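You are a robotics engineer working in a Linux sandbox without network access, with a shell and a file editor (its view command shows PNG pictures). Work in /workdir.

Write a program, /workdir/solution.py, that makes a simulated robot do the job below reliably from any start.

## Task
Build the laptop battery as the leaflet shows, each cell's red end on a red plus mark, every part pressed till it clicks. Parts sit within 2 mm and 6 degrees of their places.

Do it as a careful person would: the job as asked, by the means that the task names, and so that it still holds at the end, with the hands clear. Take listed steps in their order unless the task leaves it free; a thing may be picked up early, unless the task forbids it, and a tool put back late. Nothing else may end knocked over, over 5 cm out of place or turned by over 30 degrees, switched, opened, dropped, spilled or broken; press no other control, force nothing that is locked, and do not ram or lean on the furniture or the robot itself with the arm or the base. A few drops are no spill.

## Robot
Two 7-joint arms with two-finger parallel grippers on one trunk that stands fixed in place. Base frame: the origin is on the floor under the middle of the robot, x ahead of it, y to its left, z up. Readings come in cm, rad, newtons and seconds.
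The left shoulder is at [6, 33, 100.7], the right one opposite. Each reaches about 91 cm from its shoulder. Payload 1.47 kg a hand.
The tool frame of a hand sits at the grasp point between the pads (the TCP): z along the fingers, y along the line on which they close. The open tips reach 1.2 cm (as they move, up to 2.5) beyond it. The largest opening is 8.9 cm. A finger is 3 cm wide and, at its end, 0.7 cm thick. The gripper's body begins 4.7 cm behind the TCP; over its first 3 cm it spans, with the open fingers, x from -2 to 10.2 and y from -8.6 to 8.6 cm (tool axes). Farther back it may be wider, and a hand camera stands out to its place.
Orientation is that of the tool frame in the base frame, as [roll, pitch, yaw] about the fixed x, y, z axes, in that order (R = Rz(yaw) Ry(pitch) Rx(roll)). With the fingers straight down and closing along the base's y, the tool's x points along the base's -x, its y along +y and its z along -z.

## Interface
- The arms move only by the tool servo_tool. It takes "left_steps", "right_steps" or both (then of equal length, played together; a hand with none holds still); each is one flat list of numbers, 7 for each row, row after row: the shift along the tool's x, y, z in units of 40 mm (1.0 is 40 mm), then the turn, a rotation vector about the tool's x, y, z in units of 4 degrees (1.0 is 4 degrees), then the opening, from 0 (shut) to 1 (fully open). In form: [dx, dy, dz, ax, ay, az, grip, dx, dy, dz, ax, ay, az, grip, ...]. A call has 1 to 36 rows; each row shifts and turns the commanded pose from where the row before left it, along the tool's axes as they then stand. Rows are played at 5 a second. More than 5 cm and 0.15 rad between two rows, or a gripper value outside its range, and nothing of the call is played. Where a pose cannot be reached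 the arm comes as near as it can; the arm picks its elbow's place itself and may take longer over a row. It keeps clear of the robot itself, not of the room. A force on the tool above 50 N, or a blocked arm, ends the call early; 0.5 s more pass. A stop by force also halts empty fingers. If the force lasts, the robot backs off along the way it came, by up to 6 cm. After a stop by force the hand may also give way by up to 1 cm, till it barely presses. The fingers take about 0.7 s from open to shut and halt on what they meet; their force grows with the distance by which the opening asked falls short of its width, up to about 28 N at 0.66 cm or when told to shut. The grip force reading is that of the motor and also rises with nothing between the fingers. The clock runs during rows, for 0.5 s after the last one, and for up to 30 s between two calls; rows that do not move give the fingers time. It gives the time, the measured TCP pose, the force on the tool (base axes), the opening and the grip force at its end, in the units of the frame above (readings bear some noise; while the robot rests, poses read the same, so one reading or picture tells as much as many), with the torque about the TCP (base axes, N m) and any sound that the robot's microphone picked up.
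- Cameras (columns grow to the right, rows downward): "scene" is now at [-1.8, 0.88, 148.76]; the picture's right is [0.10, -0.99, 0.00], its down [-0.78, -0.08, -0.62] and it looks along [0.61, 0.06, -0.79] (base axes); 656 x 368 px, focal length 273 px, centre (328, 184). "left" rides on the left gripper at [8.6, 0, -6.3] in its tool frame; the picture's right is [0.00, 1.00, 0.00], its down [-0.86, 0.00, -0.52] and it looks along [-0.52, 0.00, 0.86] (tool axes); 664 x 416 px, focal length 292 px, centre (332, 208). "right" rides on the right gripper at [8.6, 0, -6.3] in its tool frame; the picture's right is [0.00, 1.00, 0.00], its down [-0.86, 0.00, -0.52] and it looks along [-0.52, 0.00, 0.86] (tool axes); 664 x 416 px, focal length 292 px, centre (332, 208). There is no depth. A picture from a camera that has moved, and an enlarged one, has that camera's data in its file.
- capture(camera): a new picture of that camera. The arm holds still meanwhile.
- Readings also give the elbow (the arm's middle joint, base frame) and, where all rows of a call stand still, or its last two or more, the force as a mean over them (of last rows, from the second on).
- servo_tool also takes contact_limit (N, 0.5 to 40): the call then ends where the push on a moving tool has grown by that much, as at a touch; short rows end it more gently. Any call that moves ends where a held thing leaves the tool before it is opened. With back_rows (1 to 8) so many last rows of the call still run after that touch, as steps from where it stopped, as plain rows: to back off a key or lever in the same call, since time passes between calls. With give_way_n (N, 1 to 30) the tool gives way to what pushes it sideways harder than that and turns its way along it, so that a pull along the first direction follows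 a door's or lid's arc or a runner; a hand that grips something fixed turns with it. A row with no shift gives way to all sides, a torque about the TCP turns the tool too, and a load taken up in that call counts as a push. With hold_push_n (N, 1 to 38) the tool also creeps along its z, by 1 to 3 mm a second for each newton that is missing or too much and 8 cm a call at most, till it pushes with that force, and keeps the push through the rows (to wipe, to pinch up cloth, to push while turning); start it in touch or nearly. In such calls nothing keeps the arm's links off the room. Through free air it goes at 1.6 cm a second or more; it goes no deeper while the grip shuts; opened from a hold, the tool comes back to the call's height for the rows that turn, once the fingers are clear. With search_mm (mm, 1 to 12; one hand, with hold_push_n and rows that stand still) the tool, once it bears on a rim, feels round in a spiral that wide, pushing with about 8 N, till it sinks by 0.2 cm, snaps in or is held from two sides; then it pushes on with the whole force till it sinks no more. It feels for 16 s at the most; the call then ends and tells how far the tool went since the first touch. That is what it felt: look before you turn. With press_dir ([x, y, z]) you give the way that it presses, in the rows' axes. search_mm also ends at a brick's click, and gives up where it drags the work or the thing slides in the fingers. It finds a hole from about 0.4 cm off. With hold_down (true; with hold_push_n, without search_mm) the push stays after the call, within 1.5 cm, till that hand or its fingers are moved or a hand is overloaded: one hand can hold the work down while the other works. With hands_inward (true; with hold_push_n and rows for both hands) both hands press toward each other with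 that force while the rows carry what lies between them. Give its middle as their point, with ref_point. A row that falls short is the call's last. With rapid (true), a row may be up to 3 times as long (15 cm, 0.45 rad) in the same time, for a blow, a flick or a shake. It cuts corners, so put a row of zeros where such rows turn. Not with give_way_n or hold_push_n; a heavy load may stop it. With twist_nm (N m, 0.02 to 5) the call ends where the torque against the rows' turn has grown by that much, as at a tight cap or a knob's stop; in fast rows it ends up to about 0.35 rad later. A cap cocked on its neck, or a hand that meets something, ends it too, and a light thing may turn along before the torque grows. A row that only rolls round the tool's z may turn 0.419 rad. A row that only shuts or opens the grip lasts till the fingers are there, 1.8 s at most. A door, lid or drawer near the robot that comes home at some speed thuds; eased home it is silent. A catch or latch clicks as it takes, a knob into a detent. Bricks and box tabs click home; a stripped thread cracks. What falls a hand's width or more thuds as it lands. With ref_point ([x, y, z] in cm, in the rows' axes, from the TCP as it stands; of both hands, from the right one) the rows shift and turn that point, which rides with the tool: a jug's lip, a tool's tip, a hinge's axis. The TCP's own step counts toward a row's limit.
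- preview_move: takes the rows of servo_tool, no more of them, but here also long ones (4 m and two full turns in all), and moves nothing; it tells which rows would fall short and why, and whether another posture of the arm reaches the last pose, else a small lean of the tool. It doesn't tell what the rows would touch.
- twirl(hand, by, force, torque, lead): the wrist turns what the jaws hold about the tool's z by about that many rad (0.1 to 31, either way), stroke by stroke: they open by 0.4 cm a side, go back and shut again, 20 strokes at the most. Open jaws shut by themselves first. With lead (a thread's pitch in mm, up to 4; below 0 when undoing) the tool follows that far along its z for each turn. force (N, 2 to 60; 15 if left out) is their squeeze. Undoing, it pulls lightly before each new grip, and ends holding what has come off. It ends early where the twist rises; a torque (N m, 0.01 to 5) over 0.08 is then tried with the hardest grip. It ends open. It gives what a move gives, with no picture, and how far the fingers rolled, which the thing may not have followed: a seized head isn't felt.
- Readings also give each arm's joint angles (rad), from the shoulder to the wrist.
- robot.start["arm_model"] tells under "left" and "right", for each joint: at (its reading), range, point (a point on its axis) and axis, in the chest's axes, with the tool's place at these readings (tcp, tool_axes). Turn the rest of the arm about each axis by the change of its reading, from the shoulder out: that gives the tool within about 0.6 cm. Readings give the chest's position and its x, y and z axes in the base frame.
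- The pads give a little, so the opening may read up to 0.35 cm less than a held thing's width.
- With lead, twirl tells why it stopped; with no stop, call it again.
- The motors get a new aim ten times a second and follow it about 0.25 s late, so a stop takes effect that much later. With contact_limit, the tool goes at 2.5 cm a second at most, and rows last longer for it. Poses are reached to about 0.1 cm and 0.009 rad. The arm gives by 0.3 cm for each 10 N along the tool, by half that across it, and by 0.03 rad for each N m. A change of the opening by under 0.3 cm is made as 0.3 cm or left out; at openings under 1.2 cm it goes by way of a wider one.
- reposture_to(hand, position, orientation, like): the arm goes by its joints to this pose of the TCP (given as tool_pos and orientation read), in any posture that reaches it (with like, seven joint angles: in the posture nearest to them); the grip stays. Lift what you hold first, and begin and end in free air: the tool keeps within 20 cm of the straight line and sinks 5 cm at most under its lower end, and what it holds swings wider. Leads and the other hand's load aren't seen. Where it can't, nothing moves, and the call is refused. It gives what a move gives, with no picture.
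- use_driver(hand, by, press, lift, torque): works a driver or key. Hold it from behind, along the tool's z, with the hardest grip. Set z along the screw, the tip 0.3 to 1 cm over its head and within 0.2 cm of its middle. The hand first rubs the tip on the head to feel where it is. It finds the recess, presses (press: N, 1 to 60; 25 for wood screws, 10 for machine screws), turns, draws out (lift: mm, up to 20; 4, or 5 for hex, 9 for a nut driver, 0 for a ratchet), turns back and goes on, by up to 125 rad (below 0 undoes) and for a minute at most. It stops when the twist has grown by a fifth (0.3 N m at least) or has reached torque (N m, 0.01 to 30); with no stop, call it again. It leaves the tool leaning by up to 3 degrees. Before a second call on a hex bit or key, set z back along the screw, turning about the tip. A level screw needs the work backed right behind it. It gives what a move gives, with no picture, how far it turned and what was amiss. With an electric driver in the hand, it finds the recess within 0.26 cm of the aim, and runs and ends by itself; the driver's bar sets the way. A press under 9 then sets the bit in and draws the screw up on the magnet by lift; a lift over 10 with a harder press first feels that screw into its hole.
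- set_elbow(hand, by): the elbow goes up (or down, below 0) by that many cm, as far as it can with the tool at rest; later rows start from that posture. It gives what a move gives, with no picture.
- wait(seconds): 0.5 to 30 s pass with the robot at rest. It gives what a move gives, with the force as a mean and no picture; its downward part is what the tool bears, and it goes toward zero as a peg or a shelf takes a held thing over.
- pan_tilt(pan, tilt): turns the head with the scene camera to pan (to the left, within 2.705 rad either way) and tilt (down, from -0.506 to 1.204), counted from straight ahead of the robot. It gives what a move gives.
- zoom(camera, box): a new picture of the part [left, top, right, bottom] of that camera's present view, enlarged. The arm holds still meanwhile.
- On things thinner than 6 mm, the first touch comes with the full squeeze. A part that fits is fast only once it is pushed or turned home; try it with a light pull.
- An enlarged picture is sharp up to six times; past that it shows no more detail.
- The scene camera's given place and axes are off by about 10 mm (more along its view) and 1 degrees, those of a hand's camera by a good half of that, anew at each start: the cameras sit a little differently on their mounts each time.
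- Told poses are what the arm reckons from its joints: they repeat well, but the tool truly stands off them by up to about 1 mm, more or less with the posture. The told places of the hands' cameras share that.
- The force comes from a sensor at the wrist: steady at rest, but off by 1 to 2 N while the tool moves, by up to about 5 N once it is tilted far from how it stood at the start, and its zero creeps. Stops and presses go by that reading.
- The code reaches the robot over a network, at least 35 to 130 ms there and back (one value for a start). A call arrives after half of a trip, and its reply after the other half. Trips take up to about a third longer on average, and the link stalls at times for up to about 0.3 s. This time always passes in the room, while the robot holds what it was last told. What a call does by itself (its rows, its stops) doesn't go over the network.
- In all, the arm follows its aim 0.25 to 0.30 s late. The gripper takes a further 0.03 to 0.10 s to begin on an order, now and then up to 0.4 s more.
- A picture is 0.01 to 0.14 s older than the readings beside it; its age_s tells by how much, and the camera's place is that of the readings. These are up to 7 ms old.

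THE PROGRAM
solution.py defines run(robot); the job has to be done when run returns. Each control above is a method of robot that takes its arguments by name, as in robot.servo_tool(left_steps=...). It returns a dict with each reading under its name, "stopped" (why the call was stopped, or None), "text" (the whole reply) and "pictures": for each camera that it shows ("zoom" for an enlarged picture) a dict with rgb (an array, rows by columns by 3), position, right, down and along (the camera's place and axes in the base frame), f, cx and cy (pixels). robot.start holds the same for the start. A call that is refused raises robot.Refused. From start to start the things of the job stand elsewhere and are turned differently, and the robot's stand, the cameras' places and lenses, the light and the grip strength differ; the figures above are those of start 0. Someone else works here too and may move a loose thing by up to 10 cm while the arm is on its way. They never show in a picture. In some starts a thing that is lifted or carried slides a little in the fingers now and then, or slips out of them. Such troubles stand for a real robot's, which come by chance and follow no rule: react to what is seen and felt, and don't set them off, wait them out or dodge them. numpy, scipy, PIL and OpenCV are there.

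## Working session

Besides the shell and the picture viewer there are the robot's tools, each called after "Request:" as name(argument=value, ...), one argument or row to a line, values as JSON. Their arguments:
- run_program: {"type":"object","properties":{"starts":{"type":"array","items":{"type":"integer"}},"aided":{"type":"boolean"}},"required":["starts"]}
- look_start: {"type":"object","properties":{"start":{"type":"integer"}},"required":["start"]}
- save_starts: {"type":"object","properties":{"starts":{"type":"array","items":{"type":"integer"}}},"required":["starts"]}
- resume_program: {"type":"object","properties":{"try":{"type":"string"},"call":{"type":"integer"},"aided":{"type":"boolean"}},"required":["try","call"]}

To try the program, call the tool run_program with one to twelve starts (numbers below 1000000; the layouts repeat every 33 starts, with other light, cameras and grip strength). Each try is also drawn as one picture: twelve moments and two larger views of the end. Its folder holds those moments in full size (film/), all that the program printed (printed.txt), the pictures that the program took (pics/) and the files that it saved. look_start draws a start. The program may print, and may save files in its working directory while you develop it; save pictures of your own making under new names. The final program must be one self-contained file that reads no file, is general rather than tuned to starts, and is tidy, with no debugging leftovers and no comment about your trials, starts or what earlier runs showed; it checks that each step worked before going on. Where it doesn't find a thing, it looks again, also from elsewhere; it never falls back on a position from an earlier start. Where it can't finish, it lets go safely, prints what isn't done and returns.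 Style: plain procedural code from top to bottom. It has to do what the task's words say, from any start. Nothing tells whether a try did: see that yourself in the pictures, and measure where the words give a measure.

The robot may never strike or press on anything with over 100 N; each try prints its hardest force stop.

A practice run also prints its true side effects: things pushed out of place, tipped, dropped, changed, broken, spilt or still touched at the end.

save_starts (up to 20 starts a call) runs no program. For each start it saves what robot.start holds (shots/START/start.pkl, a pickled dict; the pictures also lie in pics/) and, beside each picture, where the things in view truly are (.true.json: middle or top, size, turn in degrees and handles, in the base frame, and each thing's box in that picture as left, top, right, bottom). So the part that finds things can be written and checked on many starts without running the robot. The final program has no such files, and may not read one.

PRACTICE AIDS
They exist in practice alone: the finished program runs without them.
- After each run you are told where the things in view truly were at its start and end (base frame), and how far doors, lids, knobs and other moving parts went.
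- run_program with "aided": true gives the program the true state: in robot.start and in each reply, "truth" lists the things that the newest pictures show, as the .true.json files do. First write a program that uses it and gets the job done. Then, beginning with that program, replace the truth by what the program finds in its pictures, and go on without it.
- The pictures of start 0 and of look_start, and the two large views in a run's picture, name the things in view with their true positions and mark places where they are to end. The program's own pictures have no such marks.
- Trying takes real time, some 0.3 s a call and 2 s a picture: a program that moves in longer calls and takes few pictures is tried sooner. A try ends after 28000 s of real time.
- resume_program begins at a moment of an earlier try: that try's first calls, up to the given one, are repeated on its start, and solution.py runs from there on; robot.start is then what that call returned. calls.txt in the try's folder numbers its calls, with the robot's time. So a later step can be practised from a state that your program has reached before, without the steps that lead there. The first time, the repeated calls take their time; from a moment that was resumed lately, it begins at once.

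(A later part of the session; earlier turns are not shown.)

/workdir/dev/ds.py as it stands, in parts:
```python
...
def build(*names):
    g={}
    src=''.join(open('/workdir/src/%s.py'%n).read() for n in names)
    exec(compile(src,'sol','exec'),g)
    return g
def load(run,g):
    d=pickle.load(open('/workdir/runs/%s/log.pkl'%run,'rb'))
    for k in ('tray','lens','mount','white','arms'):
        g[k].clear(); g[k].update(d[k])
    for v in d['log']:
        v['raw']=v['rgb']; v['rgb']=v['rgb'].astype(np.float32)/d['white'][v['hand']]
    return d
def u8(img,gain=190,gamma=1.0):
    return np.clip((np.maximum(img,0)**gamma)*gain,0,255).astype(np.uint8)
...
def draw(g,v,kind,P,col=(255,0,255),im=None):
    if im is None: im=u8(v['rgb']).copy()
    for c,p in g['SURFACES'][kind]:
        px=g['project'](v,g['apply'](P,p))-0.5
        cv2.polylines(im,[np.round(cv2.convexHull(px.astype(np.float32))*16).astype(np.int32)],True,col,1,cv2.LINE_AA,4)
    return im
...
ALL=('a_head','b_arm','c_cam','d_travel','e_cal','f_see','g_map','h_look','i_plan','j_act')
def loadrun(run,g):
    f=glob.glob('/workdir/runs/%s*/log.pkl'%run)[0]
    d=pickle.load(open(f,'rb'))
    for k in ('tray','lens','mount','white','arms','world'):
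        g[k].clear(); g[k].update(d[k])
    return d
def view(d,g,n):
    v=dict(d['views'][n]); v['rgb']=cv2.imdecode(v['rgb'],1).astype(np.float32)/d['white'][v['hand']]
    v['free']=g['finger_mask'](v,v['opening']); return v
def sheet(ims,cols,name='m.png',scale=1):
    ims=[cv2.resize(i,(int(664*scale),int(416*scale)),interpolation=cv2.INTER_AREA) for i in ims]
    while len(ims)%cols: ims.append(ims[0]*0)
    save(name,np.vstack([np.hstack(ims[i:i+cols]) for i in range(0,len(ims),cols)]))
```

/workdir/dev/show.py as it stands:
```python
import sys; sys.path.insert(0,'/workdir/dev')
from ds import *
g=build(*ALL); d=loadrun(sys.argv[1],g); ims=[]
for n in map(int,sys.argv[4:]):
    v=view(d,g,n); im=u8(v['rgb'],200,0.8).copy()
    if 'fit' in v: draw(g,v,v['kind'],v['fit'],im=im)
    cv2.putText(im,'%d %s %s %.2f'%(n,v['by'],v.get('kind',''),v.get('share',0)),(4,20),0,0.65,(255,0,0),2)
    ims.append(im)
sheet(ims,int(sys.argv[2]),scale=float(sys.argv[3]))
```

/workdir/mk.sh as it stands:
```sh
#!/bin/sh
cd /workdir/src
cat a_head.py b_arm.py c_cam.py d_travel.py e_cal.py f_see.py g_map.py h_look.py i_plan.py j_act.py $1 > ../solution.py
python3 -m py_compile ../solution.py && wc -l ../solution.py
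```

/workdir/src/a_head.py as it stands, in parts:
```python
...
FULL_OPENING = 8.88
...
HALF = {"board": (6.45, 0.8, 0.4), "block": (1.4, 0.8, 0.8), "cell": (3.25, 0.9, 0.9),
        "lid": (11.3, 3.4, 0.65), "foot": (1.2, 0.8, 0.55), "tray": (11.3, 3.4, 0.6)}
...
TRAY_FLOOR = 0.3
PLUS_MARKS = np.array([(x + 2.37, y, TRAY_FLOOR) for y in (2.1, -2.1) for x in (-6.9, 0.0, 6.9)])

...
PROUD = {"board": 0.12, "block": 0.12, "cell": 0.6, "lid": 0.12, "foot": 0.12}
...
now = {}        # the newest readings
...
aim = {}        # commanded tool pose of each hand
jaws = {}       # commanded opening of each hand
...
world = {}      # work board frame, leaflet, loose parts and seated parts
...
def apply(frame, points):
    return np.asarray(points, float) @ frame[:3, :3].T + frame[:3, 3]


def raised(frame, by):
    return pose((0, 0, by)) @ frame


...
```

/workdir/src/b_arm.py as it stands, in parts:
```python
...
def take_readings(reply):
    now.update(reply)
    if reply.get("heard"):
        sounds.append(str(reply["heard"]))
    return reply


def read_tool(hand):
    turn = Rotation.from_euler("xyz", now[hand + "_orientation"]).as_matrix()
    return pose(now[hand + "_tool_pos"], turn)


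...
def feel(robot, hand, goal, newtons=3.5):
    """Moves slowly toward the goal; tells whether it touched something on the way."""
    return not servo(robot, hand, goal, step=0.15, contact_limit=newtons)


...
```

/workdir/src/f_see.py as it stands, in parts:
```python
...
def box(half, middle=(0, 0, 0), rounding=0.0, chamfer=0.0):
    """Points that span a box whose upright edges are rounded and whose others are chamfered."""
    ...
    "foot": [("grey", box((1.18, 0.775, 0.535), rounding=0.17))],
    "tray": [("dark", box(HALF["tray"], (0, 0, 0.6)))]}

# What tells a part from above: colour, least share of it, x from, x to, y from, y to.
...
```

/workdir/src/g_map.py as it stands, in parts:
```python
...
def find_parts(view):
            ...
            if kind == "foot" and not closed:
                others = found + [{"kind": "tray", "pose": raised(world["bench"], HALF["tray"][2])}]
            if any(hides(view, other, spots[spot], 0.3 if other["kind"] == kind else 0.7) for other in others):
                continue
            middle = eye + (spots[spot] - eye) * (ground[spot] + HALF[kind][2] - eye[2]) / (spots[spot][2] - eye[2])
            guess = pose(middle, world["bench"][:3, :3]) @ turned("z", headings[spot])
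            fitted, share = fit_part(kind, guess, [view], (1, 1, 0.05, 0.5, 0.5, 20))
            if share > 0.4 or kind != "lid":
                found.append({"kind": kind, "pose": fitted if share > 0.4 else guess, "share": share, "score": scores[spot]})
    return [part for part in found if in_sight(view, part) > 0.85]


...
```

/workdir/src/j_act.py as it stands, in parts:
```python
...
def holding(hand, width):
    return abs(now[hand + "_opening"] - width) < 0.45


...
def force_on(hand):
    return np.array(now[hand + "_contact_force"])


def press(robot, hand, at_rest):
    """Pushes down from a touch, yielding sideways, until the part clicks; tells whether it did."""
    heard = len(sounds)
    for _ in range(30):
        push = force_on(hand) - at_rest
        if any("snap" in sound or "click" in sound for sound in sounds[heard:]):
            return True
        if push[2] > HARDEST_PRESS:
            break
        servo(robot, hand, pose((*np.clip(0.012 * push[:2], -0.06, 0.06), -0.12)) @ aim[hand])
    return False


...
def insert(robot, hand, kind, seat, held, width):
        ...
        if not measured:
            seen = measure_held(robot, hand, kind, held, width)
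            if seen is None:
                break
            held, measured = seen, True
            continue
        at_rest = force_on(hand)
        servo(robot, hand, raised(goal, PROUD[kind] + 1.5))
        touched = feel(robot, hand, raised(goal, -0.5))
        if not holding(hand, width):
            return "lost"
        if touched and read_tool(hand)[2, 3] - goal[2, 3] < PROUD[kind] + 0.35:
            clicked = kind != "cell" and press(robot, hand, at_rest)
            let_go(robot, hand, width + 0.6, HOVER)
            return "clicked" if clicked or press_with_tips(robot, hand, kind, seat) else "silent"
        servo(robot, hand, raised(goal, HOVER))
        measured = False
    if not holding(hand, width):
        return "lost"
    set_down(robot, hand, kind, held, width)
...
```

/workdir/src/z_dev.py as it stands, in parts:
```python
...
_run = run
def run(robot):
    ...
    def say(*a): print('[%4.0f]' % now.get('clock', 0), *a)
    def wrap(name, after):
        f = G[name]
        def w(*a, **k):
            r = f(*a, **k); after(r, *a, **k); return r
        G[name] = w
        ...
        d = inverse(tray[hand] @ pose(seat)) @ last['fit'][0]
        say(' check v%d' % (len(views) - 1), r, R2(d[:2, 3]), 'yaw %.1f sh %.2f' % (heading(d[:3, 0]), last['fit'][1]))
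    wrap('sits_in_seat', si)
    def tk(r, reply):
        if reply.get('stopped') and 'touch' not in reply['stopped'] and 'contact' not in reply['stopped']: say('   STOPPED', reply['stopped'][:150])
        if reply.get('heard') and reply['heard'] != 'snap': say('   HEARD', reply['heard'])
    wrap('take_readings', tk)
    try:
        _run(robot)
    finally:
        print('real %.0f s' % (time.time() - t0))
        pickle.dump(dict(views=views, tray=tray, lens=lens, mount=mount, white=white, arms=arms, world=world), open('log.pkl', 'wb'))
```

View /workdir/pics/m.png

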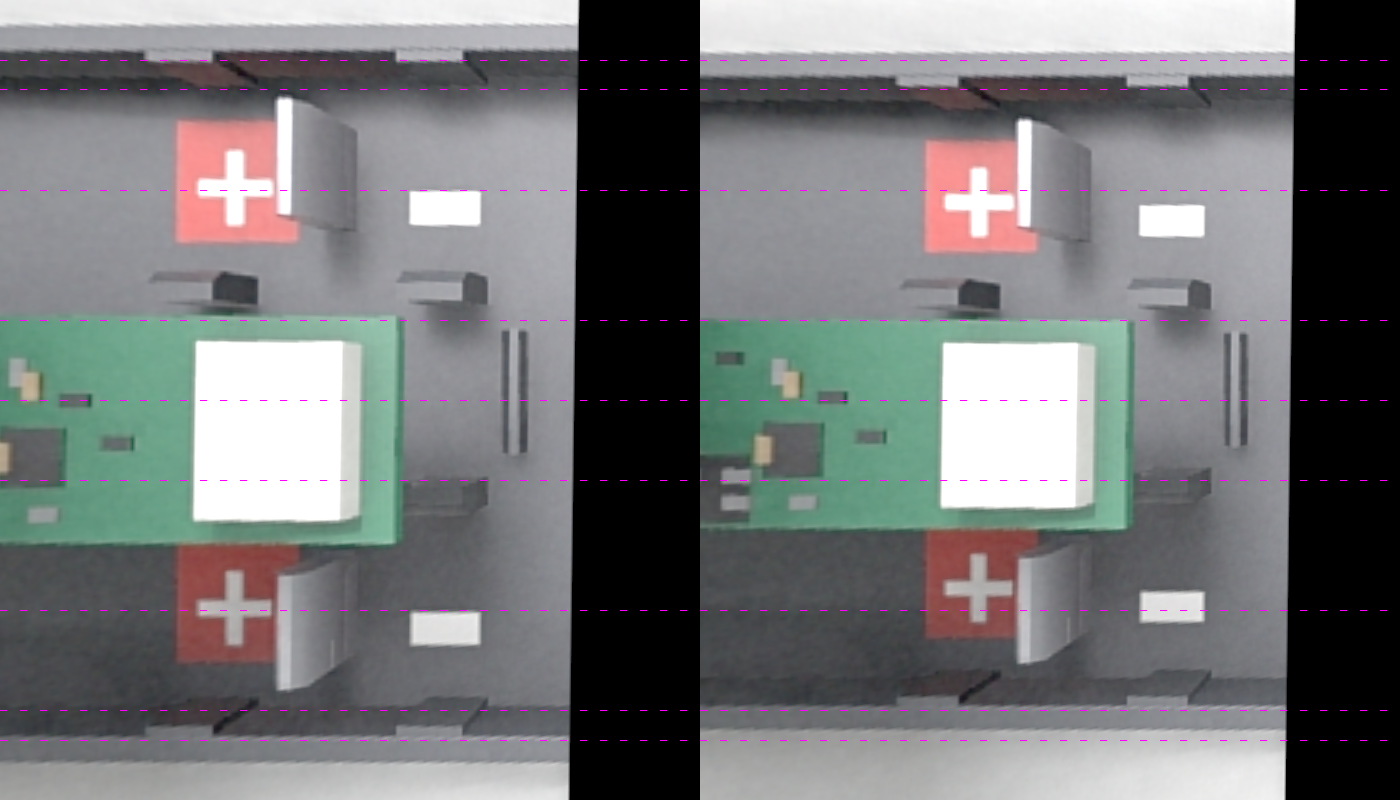

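```bash
cd /workdir; python3 - <<'E'
import re
def sub(f,a,b,n=1):
    s=open('src/'+f).read(); assert s.count(a)>=1,(f,a); open('src/'+f,'w').write(s.replace(a,b) if n==0 else s.replace(a,b,n))
sub('a_head.py','[(x + 2.37, y, TRAY_FLOOR) for','[(x + 2.37, y + 0.07, TRAY_FLOOR) for')
sub('f_see.py',''',
    "tray": [("dark", box(HALF["tray"], (0, 0, 0.6)))]}''','}')
sub('g_map.py',', "share": share, "score": scores[spot]})','})')
sub('j_act.py','''def press(robot''','''def feel_round(robot, hand):
    """Slides the held part about on the rim that it rests on, until it sinks into the opening."""
    rows = [0.0] * 6 + [jaws[hand] / FULL_OPENING]
    down = (-aim[hand][2, :3]).tolist()
    take_readings(robot.servo_tool(**{hand + "_steps": rows * 3}, hold_push_n=8, search_mm=3, press_dir=down))
    aim[hand] = read_tool(hand)


def press(robot''')
sub('j_act.py','''        touched = feel(robot, hand, raised(goal, -0.5))
        if not holding''','''        touched = feel(robot, hand, raised(goal, -0.5))
        if touched and PROUD[kind] + 0.35 <= read_tool(hand)[2, 3] - goal[2, 3] < 1.45 and holding(hand, width):
            feel_round(robot, hand)
        if not holding''')
sub('z_dev.py',"if reply.get('stopped') and 'touch' not in reply['stopped'] and 'contact' not in reply['stopped']","if reply.get('stopped') and 'as much as was asked' not in reply['stopped']")
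sub('z_dev.py','''    try:
        _run(robot)
''','''    wrap('feel_round', lambda r, robot, hand: say('  round', [l for l in now['text'].split('\\n') if 'since the first' in l], R2(force_on(hand), 1)))
    calls = [RESUME[2] if RESUME else 0]
    class Counted:
        def __getattr__(self, name):
            f = getattr(robot, name)
            if name in ('start', 'Refused'): return f
            def c(*a, **k):
                calls[0] += 1
                return f(*a, **k)
            return c
    inst = G['install']; state = ('tray', 'lens', 'mount', 'white', 'arms', 'world', 'aim', 'jaws')
    def install(robot, kind, seat):
        n = len(world['seated'])
        if n >= STOP: return False
        if RESUME and any(np.allclose(apply(world['bench'], seat), p['pose'][:3, 3]) for p in world['seated']): return True
        pickle.dump({k: G[k] for k in state}, open('snap%d.pkl' % n, 'wb'))
        say('== step', n, kind, 'call', calls[0])
        return inst(robot, kind, seat)
    G['install'] = install
    ins = G['insert']; count = [0]
    def insert(*a):
        count[0] += 1
        if count[0] > len(world['seated']) + SPARE: raise RuntimeError('too many inserts')
        return ins(*a)
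    G['insert'] = insert
    if RESUME:
        import glob
        d = pickle.load(open(glob.glob('/workdir/runs/%s*/snap%d.pkl' % RESUME[:2])[0], 'rb'))
        for k in state: G[k].update(d[k])
        count[0] = len(world['seated'])
        take_readings(robot.start)
        def first(robot, wide=False): G['survey'] = sv
        G['prepare'], sv, G['survey'] = lambda robot: None, G['survey'], first
    try:
        _run(Counted())
''')
open('mk.sh','w').write('''#!/bin/sh
# mk.sh [dev [RESUME [STOP [SPARE]]]]
cd /workdir/src
cat a_head.py b_arm.py c_cam.py d_travel.py e_cal.py f_see.py g_map.py h_look.py i_plan.py j_act.py > ../solution.py
if [ -n "$1" ]; then cat z_dev.py >> ../solution.py; echo "RESUME, STOP, SPARE = ${2:-None}, ${3:-99}, ${4:-5}" >> ../solution.py; fi
python3 -m py_compile ../solution.py && wc -l ../solution.py
''')
E
./mk.sh dev None 99 4
```

```text
1399 ../solution.py
```

Request:
run_program(
  starts=[0],
  aided=true,
)

```text
start 0: the program ran to its end; ended at 816 s after 615 calls; force stops 1, the hardest at 50 N; side effects: bp cell is still touched; picture: runs/013_start0/film.png
truly, at the start (base frame, cm): control board middle [52.0, 4.0, 75.9], turned -90.0 degrees; yellow contact block middle [56.2, -26.8, 75.6], turned 136.0 degrees; battery cell middle [51.9, 22.2, 75.7], turned 70.0 degrees; battery cell middle [74.9, -20.5, 75.7], turned 92.0 degrees; battery cell middle [52.1, 32.3, 75.7], turned -114.0 degrees; battery cell middle [46.7, -19.8, 75.7], turned -59.0 degrees; battery cell middle [43.8, 15.2, 75.7], turned -130.0 degrees; battery cell middle [69.8, -22.6, 75.7], turned -72.0 degrees; battery lid middle [71.7, 2.0, 75.9], turned -90.0 degrees; grey battery foot middle [61.7, 23.3, 75.3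], turned 30.0 degrees; grey battery foot middle [58.7, -16.6, 75.3], turned 72.0 degrees
truly, at the end (base frame, cm): control board middle [61.5, 3.4, 75.5], turned -90.0 degrees; battery cell middle [63.6, -4.9, 76.1], turned -90.0 degrees; battery cell middle [63.6, 2.0, 76.1], turned -90.0 degrees; battery cell middle [59.4, 8.9, 76.1], turned -91.0 degrees; battery cell middle [63.6, 8.9, 76.0], turned -89.0 degrees; battery cell middle [51.4, -5.5, 78.9], turned 0.0 degrees; battery lid middle [71.7, 2.0, 75.9], turned -90.0 degrees; grey battery foot middle [61.7, 23.3, 75.3], turned 30.0 degrees; grey battery foot middle [58.7, -16.6, 75.3], turned 72.0 degrees; battery work board middle [59.5, 2.0, 74.7], turned -90.0 degrees; battery shell middle [61.5, 2.0, 75.6], turned -90.0 degrees; battery leaflet middle [89.4, 1.0, 87.3], turned -84.0 degrees
0.4, -0.1] sh 0.65 ERR [0.06, -0.02, -0.08] yaw -0 tilt 9/1
[ 622]   feel True over seat 0.70 [-0.2, -0.4, 0.4] stopped in row 13 (left hand): the force
[ 630]   feel True over seat 0.62 [0.0, -0.8, 0.8] stopped in row 8 (left hand): the force 
[ 636]   press True [[-0.0, 1.0, 6.0], [-0.0, 0.0, 6.0], [-0.0, -0.0, 6.0]] ['snap']
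[ 638]  insert clicked
[ 643]  check v68 True [0.06, 0.13] yaw -0.2 sh 0.59
[ 643] == step 4 cell call 486
[ 653] examine left cell [52.0, 22.2, 75.7] v72 ERR [0.05, 0.04, -0.07] yaw 0 tilt 9/0 sh 0.84
[ 653]  plan left w1.8 gap0.6 lean0 roll0 tip[0.0, -0.0, -0.35]
[ 666]  pick ok sh 0.86 shift [0.0, 0.04, -0.0] open 1.81 None
[ 670]  held v73 [-0.02, -0.0, 0.11] [-0.0, -0.7, -0.0] sh 0.69 ERR [0.03, -0.11, -0.06] yaw 0 tilt 10/1
[ 676]   feel True over seat 0.67 [0.2, -0.3, 0.2] stopped in row 13 (left hand): the force
[ 684]   feel True over seat 0.58 [-0.5, -0.2, 0.9] stopped in row 9 (left hand): the force 
[ 691]   press True [[-0.0, 0.0, 6.0], [-0.0, 0.0, 6.0], [-0.0, 0.0, 6.0]] ['snap']
[ 692]  insert clicked
[ 698]  check v74 True [0.03, 0.09] yaw -0.8 sh 0.64
[ 698] == step 5 cell call 529
[ 710] examine right cell [51.5, -5.5, 75.8] v78 ERR [0.01, -0.03, 0.03] yaw 0 tilt 63/0 sh 0.85
[ 710]  plan right w1.8 gap0.6 lean0 roll0 tip[-0.0, -0.0, -0.35]
[ 724]  pick ok sh 0.85 shift [0.02, 0.02, -0.0] open 1.81 None
[ 727]  held v79 [0.06, 0.02, 0.09] [-0.0, -0.9, 0.3] sh 0.71 ERR [0.05, -0.02, -0.0] yaw 0 tilt 64/1
[ 732]   feel True over seat 0.66 [0.7, -0.5, 0.4] stopped in row 13 (right hand): the forc
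[ 741]   feel True over seat 0.60 [0.1, -0.9, 0.6] stopped in row 9 (right hand): the force
[ 747]   press True [[0.0, -0.0, 6.0], [0.0, -0.0, 6.0], [0.0, -0.0, 6.0]] ['snap']
[ 749]  insert clicked
[ 753]  check v80 True [-0.03, 0.03] yaw -0.9 sh 0.61
[ 753] == step 6 cell call 573
[ 764] examine right cell [69.8, -22.7, 75.7] v84 ERR [-0.03, 0.05, -0.04] yaw 0 tilt 9/0 sh 0.87
[ 764]  plan right w1.8 gap0.6 lean0 roll0 tip[-0.0, -0.0, -0.35]
[ 778]  pick ok sh 0.86 shift [0.01, -0.01, -0.0] open 1.81 None
[ 782]  held v85 [0.11, 0.01, 0.3] [0.0, 0.8, 0.3] sh 0.62 ERR [-0.02, -0.07, 0.09] yaw 0 tilt 9/1
[ 793]  insert SET DOWN
[ 803] examine right cell [51.5, -5.5, 75.9] v89 ERR [-0.06, -0.01, 0.06] yaw 0 tilt 9/0 sh 0.84
[ 803]  plan right w1.8 gap0.6 lean0 roll0 tip[-0.0, -0.0, -0.35]
[ 816]  pick ok sh 0.85 shift [0.03, 0.02, -0.0] open 1.81 None
Stopped: too many inserts
Not done: cell, cell, lid, foot, foot
real 1083 s
```

```bash
cd /workdir; cut -c1-190 runs/013_start0/printed.txt | head -64
```

```text
[  84] prepared {'left': [61.57, 2.0, 74.68], 'right': [61.51, 1.99, 74.77]}
[ 104] SURVEY False ce ce ce bl fo li bo ce ce ce fo 
[ 104] == step 0 board call 75
[ 113] examine left board [52.1, 4.0, 75.9] v7 ERR [0.05, -0.03, -0.13] yaw 0 tilt 0/0 sh 0.66
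[ 113]  plan left w1.6 gap0.6 lean0 roll-0 tip[1.4, -0.0, -0.12]
[ 126]  pick ok sh 0.76 shift [0.0, 0.04, -0.0] open 1.59 None
[ 128]  held v8 [0.07, 0.01, 0.15] [0.1, -0.2, 0.0] sh 0.90 ERR [0.05, -0.1, -0.07] yaw -0 tilt 1/0
[ 133]   feel True over seat 0.94 [-0.4, 0.1, 0.1] stopped in row 9 (left hand): the force 
[ 137]    STOPPED stopped in row 3 (left hand): it sank and bears again, or is held from two sides; the commanded pose is now the measured one
[ 137]   round ['the left tool went since the first touch: [-0.23, 0.06, -0.77]'] [-0.3, 0.0, 1.8]
[ 145]   press True [[-3.0, 1.0, 12.0], [-3.0, 2.0, 14.0], [-4.0, 2.0, 15.0]] ['snap']
[ 148]  insert clicked
[ 154]  check v9 True [-0.05, -0.06] yaw -0.0 sh 0.77
[ 154] == step 1 block call 115
[ 169] examine right block [56.2, -26.8, 75.6] v14 ERR [-0.0, 0.0, -0.05] yaw 0 tilt 0/1 sh 0.97
[ 169]  plan right w1.6 gap0.6 lean1 roll1 tip[0.0, 0.0, 0.25]
[ 185]  pick ok sh 1.00 shift [-0.02, -0.03, 0.0] open 1.65 None
[ 192]  held v15 [0.35, 0.0, 0.53] [0.0, -9.6, 0.0] sh 0.91 ERR [-0.02, -0.45, 0.47] yaw 0 tilt 3/10
[ 203]  insert SET DOWN
[ 216] examine right block [53.5, -5.5, 76.2] v20 ERR [0.05, -0.04, 0.01] yaw 0 tilt 0/1 sh 0.99
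[ 216]  plan right w1.6 gap0.6 lean1 roll0 tip[-0.0, -0.0, 0.25]
[ 229]  pick ok sh 1.00 shift [0.01, 0.02, 0.0] open 1.59 None
[ 233]  held v21 [0.5, 0.0, 0.53] [0.0, -9.0, 0.0] sh 0.88 ERR [-0.0, -0.46, 0.47] yaw -0 tilt 2/9
[ 244]  insert SET DOWN
[ 257] examine right block [53.5, -5.5, 76.3] v26 ERR [-0.01, 0.04, -0.04] yaw 0 tilt 0/2 sh 0.96
[ 257]  plan right w1.6 gap0.6 lean2 roll1 tip[-0.0, -0.0, 0.25]
[ 270]  pick ok sh 0.99 shift [0.0, 0.03, 0.0] open 1.59 None
[ 274]  held v27 [0.09, 0.0, 0.11] [0.0, 1.4, 0.0] sh 0.89 ERR [-0.05, -0.09, -0.02] yaw -0 tilt 2/1
[ 278]   feel True over seat 0.90 [0.1, -0.6, 0.7] stopped in row 8 (right hand): the force
[ 283]    STOPPED stopped in row 3 (right hand): it sank and bears again, or is held from two sides; the commanded pose is now the measured one
[ 283]   round ['the right tool went since the first touch: [-0.19, -0.08, -0.71]'] [-0.1, -0.7, 2.7]
[ 291]   press True [[-2.0, -1.0, 14.0], [-3.0, -1.0, 15.0], [-4.0, -2.0, 16.0]] ['snap']
[ 295]  insert clicked
[ 299]  check v28 True [0.14, -0.17] yaw -0.5 sh 0.59
[ 299] == step 2 cell call 216
[ 312] examine left cell [43.9, 15.3, 75.7] v32 ERR [0.06, 0.01, -0.08] yaw 0 tilt 9/0 sh 0.84
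[ 312]  plan left w1.8 gap0.6 lean0 roll0 tip[-0.0, -0.0, -0.35]
[ 325]  pick ok sh 0.86 shift [-0.03, -0.03, 0.0] open 1.81 None
[ 328]  held v33 [0.05, -0.0, 0.09] [-0.0, -0.3, 0.0] sh 0.73 ERR [0.07, -0.05, -0.04] yaw -0 tilt 10/1
[ 332]   feel True over seat 1.37 [-0.5, 0.0, 0.3] stopped in row 9 (left hand): the force 
[ 340]    STOPPED stopped in row 3 (left hand): it sank and bears again, or is held from two sides; the commanded pose is now the measured one
[ 340]   round ['the left tool went since the first touch: [0.04, -0.04, -0.67]'] [-0.8, -0.1, 0.8]
[ 348]   feel True over seat 1.00 [-0.6, -0.6, 0.4] stopped in row 5 (left hand): the force 
[ 369]   press False [[-4.0, 2.0, 34.0], [-5.0, 2.0, 36.0], [-4.0, 1.0, 36.0]] ['snap']
[ 371]  insert SILENT
[ 391] SURVEY False ce ce fo li ce ce ce ce fo fo fo 
[ 404] examine left cell [63.9, 9.6, 76.0] v41 ERR [0.17, -0.04, -0.06] yaw -0 tilt 25/11 sh 0.67
[ 411]   feel True over seat 0.90 [0.1, 0.1, 0.5] stopped in row 6 (left hand): the force 
[ 431]   press False [[-4.0, 2.0, 35.0], [-2.0, 1.0, 36.0], [-3.0, 1.0, 37.0]] ['snap']
[ 456] SURVEY False ce ce fo li ce ce ce ce fo fo fo 
[ 469] examine left cell [63.8, 8.8, 76.0] v48 ERR [0.14, -0.03, -0.09] yaw 0 tilt 29/11 sh 0.66
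[ 476]   feel True over seat 0.87 [-0.4, 0.1, 0.9] stopped in row 6 (left hand): the force 
[ 492]    STOPPED stopped in row 1 (left hand): the force on the tool passed its limit at 50 N (the readings are from after the stop); the commanded pose is now the mea
[ 492]   press True [[-3.0, 1.0, 26.0], [-4.0, 1.0, 27.0], [-1.0, 1.0, 3.0]] ['snap']
[ 498]  check v48 True [0.04, 0.13] yaw 0.2 sh 0.64
[ 498] == step 3 cell call 383
[ 510] examine right cell [46.7, -19.7, 75.7] v52 ERR [-0.04, 0.02, -0.02] yaw -0 tilt 9/0 sh 0.82
[ 510]  plan right w1.8 gap0.6 lean0 roll0 tip[-0.0, -0.0, -0.35]
[ 516]  pick FAILED sh 0.00 shift [0.0, 0.0, 0.0] open 2.97 None
[ 523] examine right cell [46.7, -19.8, 75.7] v54 FAILED sh 0.69
[ 547] SURVEY False ce ce ce fo li ce ce fo fo fo fo 
[ 559] examine right cell [47.7, -26.8, 75.7] v61 ERR [-0.02, -0.03, 0.06] yaw -0 tilt 66/0 sh 0.86
[ 559]  plan right w1.8 gap0.6 lean0 roll0 tip[-0.0, -0.0, -0.35]
[ 572]  pick ok sh 0.84 shift [0.03, -0.03, -0.0] open 1.81 None
```

View /workdir/runs/013_start0/film.png

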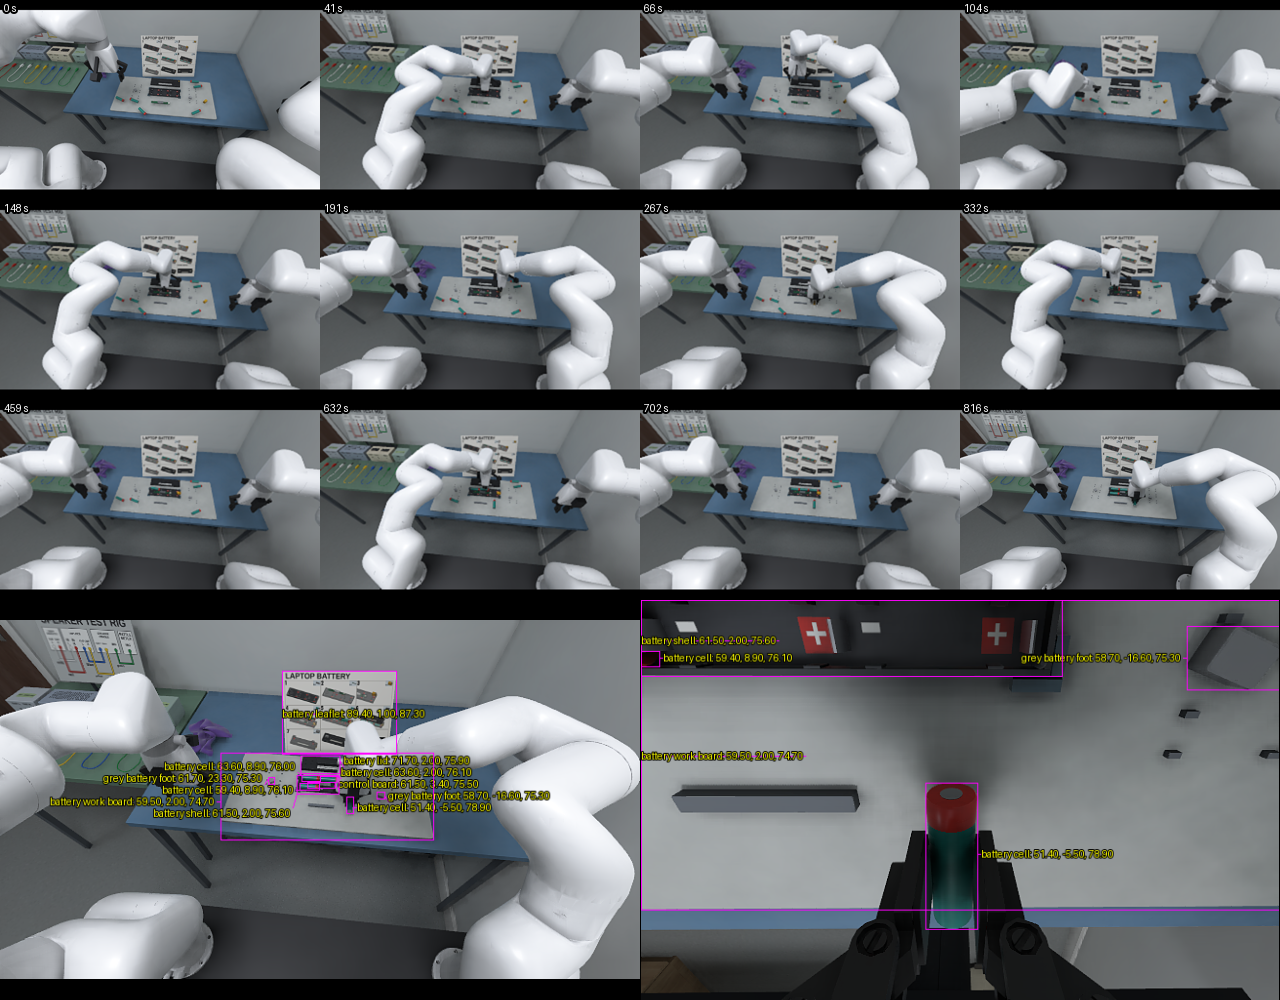

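```bash
cd /workdir; cut -c1-190 runs/013_start0/printed.txt | sed -n 64,72p; python3 dev/show.py 013 3 0.75 15 21 27 28 33 41 48 68 85
```

```text
[ 572]  pick ok sh 0.84 shift [0.03, -0.03, -0.0] open 1.81 None
[ 575]  held v62 [0.08, 0.01, 0.2] [-0.0, -0.0, 0.2] sh 0.63 ERR [-0.01, -0.02, 0.14] yaw 0 tilt 65/0
[ 587]  insert SET DOWN
[ 600] examine left cell [52.2, 32.3, 75.7] v66 ERR [0.02, 0.03, -0.1] yaw 0 tilt 9/0 sh 0.84
[ 600]  plan left w1.8 gap0.6 lean0 roll0 tip[0.0, -0.0, -0.35]
[ 614]  pick ok sh 0.87 shift [-0.02, -0.01, 0.0] open 1.81 None
[ 616]  held v67 [0.03, -0.0, 0.12] [-0.0, -0.4, -0.1] sh 0.65 ERR [0.06, -0.02, -0.08] yaw -0 tilt 9/1
[ 622]   feel True over seat 0.70 [-0.2, -0.4, 0.4] stopped in row 13 (left hand): the force
[ 630]   feel True over seat 0.62 [0.0, -0.8, 0.8] stopped in row 8 (left hand): the force 
```

View /workdir/pics/m.png

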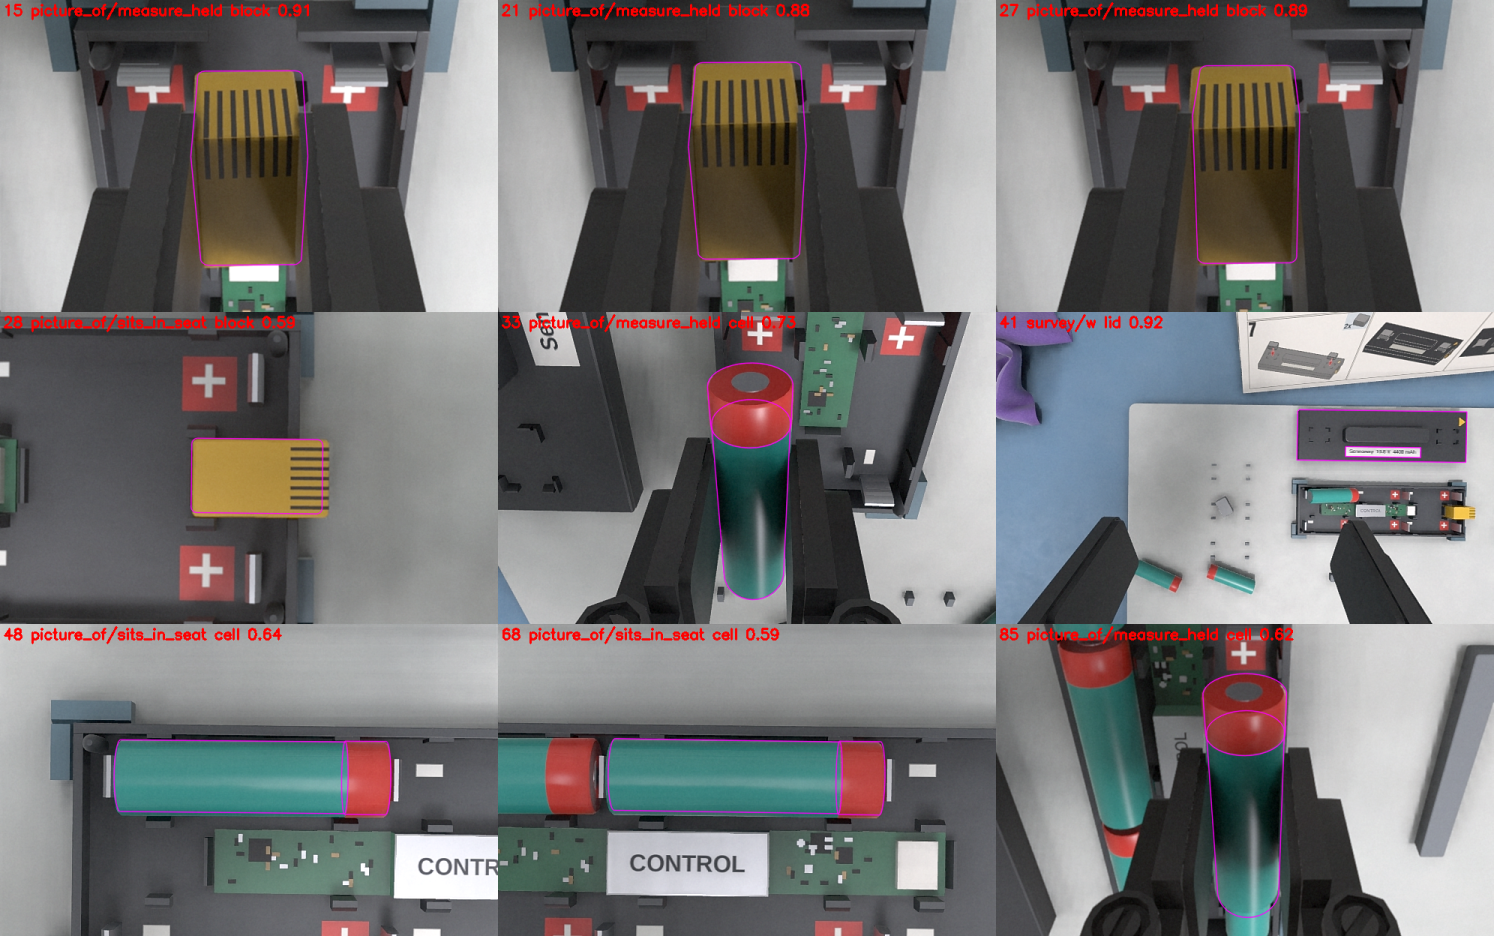

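```bash
cd /workdir; grep truth runs/007*/printed.txt; cat > /tmp/c1.py <<'E'
import sys; sys.path.insert(0,'/workdir/dev')
from ds import *
g=build(*ALL); d=loadrun('013',g)
np.set_printoptions(precision=3,suppress=True)
print(g['lens'])
for n in (9,15,21,27,28,33,48,62,68,74,80,85):
    v=view(d,g,n); T=g['tray'][v['hand']]
    F,s=g['fit_part'](v['kind'],v['fit'],[v],(1,1,2,0.7,15,3),0.3)
    L=g['inverse'](T)@F; H=g['inverse'](v['tool'])@F
    pp=[(k,np.round(p-g['project'](v,g['apply'](T,g['PLUS_MARKS'][k])),1)) for k,p in g['plus_pixels'](v,T)]
    tt=min([t for t in v['truth'] if v['kind'] in t['name']],key=lambda t:np.linalg.norm(t['centre']-F[:3,3]))
    print(n,v['hand'],v['kind'],'f',v['f'],'in tray',L[:3,3],'base',F[:3,3],tt['centre'],'held',H[:3,3],'%.2f %.2f'%(v['share'],s),pp)
E
python3 /tmp/c1.py
```

```text
    truth [([52.0, 3.9, 82.9], -90.0, 1, [82.4, 83.3])]
    truth [([61.6, 3.4, 75.7], -90.0, 0, [75.2, 76.1])]
    truth [([61.6, 3.4, 75.5], -90.0, 0, [75.1, 75.9])]
    truth [([61.5, 3.4, 75.5], -90.0, 0, [75.1, 75.9])]
    truth [([56.2, -26.9, 82.3], 136.0, 0, [81.5, 83.1])]
    truth [([61.5, -8.5, 76.0], -90.0, 0, [75.2, 76.8])]
    truth [([61.6, -8.5, 75.9], -90.0, 0, [75.1, 76.7])]
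    truth [([51.9, 22.3, 75.7], 70.0, 9, [74.7, 76.8]), ([74.9, -20.5, 75.7], 92.0, 9, [74.7, 76.8]), ([52.1, 32.3, 75.7], -114.0, 9, [74.7, 76.8]), ([46.7, -19.8, 82.8], -59.0, 9, [81.7, 83.8]), ([43.8, 15.2, 75.7], -130.0, 9, [74.7, 76.8]), ([69.8, -22.6, 75.7], -72.0, 9, [74.7, 76.8])]
    truth [([51.9, 22.3, 75.7], 70.0, 9, [74.7, 76.8]), ([74.9, -20.5, 75.7], 92.0, 9, [74.7, 76.8]), ([52.1, 32.3, 75.7], -114.0, 9, [74.7, 76.8]), ([63.6, -4.9, 76.6], -90.0, 9, [75.5, 77.6]), ([43.8, 15.2, 75.7], -130.0, 9, [74.7, 76.8]), ([69.8, -22.6, 75.7], -72.0, 9, [74.7, 76.8])]
    truth [([51.9, 22.3, 75.7], 70.0, 9, [74.7, 76.8]), ([74.9, -20.5, 75.7], 92.0, 9, [74.7, 76.8]), ([52.1, 32.3, 75.7], -114.0, 9, [74.7, 76.8]), ([63.6, -4.9, 76.6], -90.0, 9, [75.5, 77.6]), ([43.8, 15.2, 75.7], -130.0, 9, [74.7, 76.8]), ([69.8, -22.6, 75.7], -72.0, 9, [74.7, 76.8])]
    truth [([51.9, 22.3, 75.7], 70.0, 9, [74.7, 76.8]), ([74.9, -20.5, 75.7], 92.0, 9, [74.7, 76.8]), ([52.1, 32.3, 75.7], -114.0, 9, [74.7, 76.8]), ([63.7, -4.8, 76.0], -90.0, 8, [75.0, 77.0]), ([43.8, 15.2, 75.7], -130.0, 9, [74.7, 76.8]), ([69.8, -22.6, 75.7], -72.0, 9, [74.7, 76.8])]
{'left': array([[ 1.   ,  0.015, -0.004,  0.484],
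       [-0.015,  1.   ,  0.006,  0.197],
       [ 0.004, -0.006,  1.   ,  1.315],
       [ 0.   ,  0.   ,  0.   ,  1.   ]]), 'right': array([[ 1.   , -0.002,  0.012,  0.136],
       [ 0.002,  1.   , -0.002,  0.382],
       [-0.012,  0.002,  1.   ,  0.097],
       [ 0.   ,  0.   ,  0.   ,  1.   ]])}
9 left board f 748.4 in tray [-1.444 -0.065  0.76 ] base [61.504  3.439 75.44 ] [61.5, 3.4, 75.5] held [-2.859 -0.044 12.459] 0.77 0.77 [(0, array([-1.6,  2.3])), (1, array([-1.8,  2.4])), (3, array([-1.5,  2.2])), (4, array([-1.8,  2.2]))]
15 right block f 998.3 in tray [10.743  0.066  4.495] base [61.572 -8.757 79.266] [61.5, -8.4, 78.9] held [ 0.259 -0.089  2.351] 0.91 0.97 []
21 right block f 998.3 in tray [10.81   0.058  4.442] base [61.564 -8.823 79.214] [61.5, -8.5, 78.9] held [ 0.362 -0.069  2.412] 0.88 0.96 []
27 right block f 998.3 in tray [10.481  0.044  4.067] base [61.55  -8.494 78.839] [61.5, -8.5, 79.0] held [-0.008 -0.101  2.815] 0.89 0.96 []
28 right block f 1327.2 in tray [10.686 -0.228  2.104] base [61.278 -8.699 76.876] [61.3, -8.8, 76.6] held [-2.447  0.203 11.496] 0.59 0.99 [(2, array([16. ,  9.1])), (5, array([12.9, 15.9]))]
33 left cell f 541.2 in tray [-6.85   2.1    4.282] base [63.666  8.846 78.961] [63.6, 8.9, 79.0] held [0.057 0.01  2.085] 0.73 0.74 []
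48 left cell f 1132.4 in tray [-6.838  2.198  1.753] base [63.764  8.834 76.432] [63.7, 8.9, 76.0] held [-2.487  0.096 12.19 ] 0.64 0.84 []
62 right cell f 603.7 in tray [0.06  2.07  4.509] base [63.579  1.926 79.281] [63.6, 2.0, 79.0] held [ 0.137 -0.002  1.836] 0.63 0.64 []
68 left cell f 1132.4 in tray [0.04  2.183 1.858] base [63.753  1.957 76.537] [63.7, 2.0, 76.1] held [-2.425 -0.038 12.093] 0.59 0.86 []
74 left cell f 1132.4 in tray [6.928 2.188 1.741] base [63.762 -4.932 76.421] [63.7, -4.9, 76.1] held [-2.485  0.07  12.146] 0.64 0.88 []
80 right cell f 1211.6 in tray [-6.953 -2.127  1.842] base [59.384  8.94  76.614] [59.4, 8.9, 76.1] held [-2.432 -0.013 11.87 ] 0.61 0.87 []
85 right cell f 603.7 in tray [ 0.133 -2.091  4.476] base [59.418  1.853 79.248] [59.4, 1.9, 79.2] held [ 0.091 -0.047  1.922] 0.62 0.66 []
```

```bash
cd /workdir; cat > /tmp/c2.py <<'E'
import sys; sys.path.insert(0,'/workdir/dev')
from ds import *
g=build(*ALL); d=loadrun('013',g)
np.set_printoptions(precision=1,suppress=True)
s=pickle.load(open('runs/013_start0/snap3.pkl','rb')); g['world'].update(s['world'])
ims=[]
for n,v in enumerate(d['views']):
    if n>33 and n<60 and ('survey' in v['by'] or v['by'].startswith('examine')):
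        v=view(d,g,n); P=g['find_parts'](v)
        F=[p for p in P if p['kind']=='foot']
        L=[g['apply'](g['inverse'](g['world']['bench']),p['pose'][:3,3]) for p in F]
        print(n,v['by'],L)
        if any(np.linalg.norm(l[:2]-(-21.3,.2))>1 and np.linalg.norm(l[:2]-(18.6,-2.8))>1 for l in L):
            im=u8(v['rgb']).copy()
            for p in F: draw(g,v,'foot',p['pose'],im=im)
            ims.append(im)
sheet(ims[:4],2)
E
python3 /tmp/c2.py; grep -c . runs/013_start0/calls.txt; sed -n 74,77p runs/013_start0/calls.txt
```

```text
34 survey/w [array([-21.3,   0.1,   0.5])]
35 survey/w [array([-21.3,   0.2,   0.6]), array([ 0.4, -9.2,  1.3]), array([-5.6, -9.3,  1.2]), array([-3.8, -9.4,  1.2])]
36 survey/w [array([18.6, -3. ,  0.5])]
37 survey/w [array([18.6, -2.4,  0.6]), array([-0.5, -9.7,  1.2]), array([-3.2, -9.7,  1.2])]
38 examine/w [array([-21.2,   0.3,   0.6]), array([-5.2, -9.2,  1.2])]
41 survey/w [array([-21.4,   0.3,   0.6])]
42 survey/w [array([-21.4,   0.2,   0.6]), array([-1.5, -9.4,  1.2]), array([-5.2, -9.4,  1.2])]
43 survey/w [array([18.6, -3. ,  0.6])]
44 survey/w [array([18.6, -2.6,  0.5]), array([-1. , -9.7,  1.2]), array([-4.3, -9.8,  1.3])]
45 examine/w [array([-21.2,   0.3,   0.6]), array([-5.1, -9. ,  1.2]), array([-2.7, -9. ,  1.2])]
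49 examine/w [array([18.6, -2.8,  0.6])]
53 examine/w [array([18.6, -2.8,  0.5])]
54 survey/w [array([18.6, -2.9,  0.6])]
55 survey/w [array([18.6, -2.5,  0.5]), array([ 1.3, -9.7,  1.2]), array([-3.7, -9.7,  1.2])]
56 survey/w [array([-21.3,   0.2,   0.5])]
57 survey/w [array([-21.3,   0.3,   0.6]), array([ 0.4, -9.2,  1.3]), array([-1.5, -9.4,  1.2]), array([-5.2, -9.4,  1.2])]
58 examine/w []
615
74 103.8 s servo_tool
75 103.8 s capture
76 105.8 s servo_tool
77 107.8 s reposture_to
```

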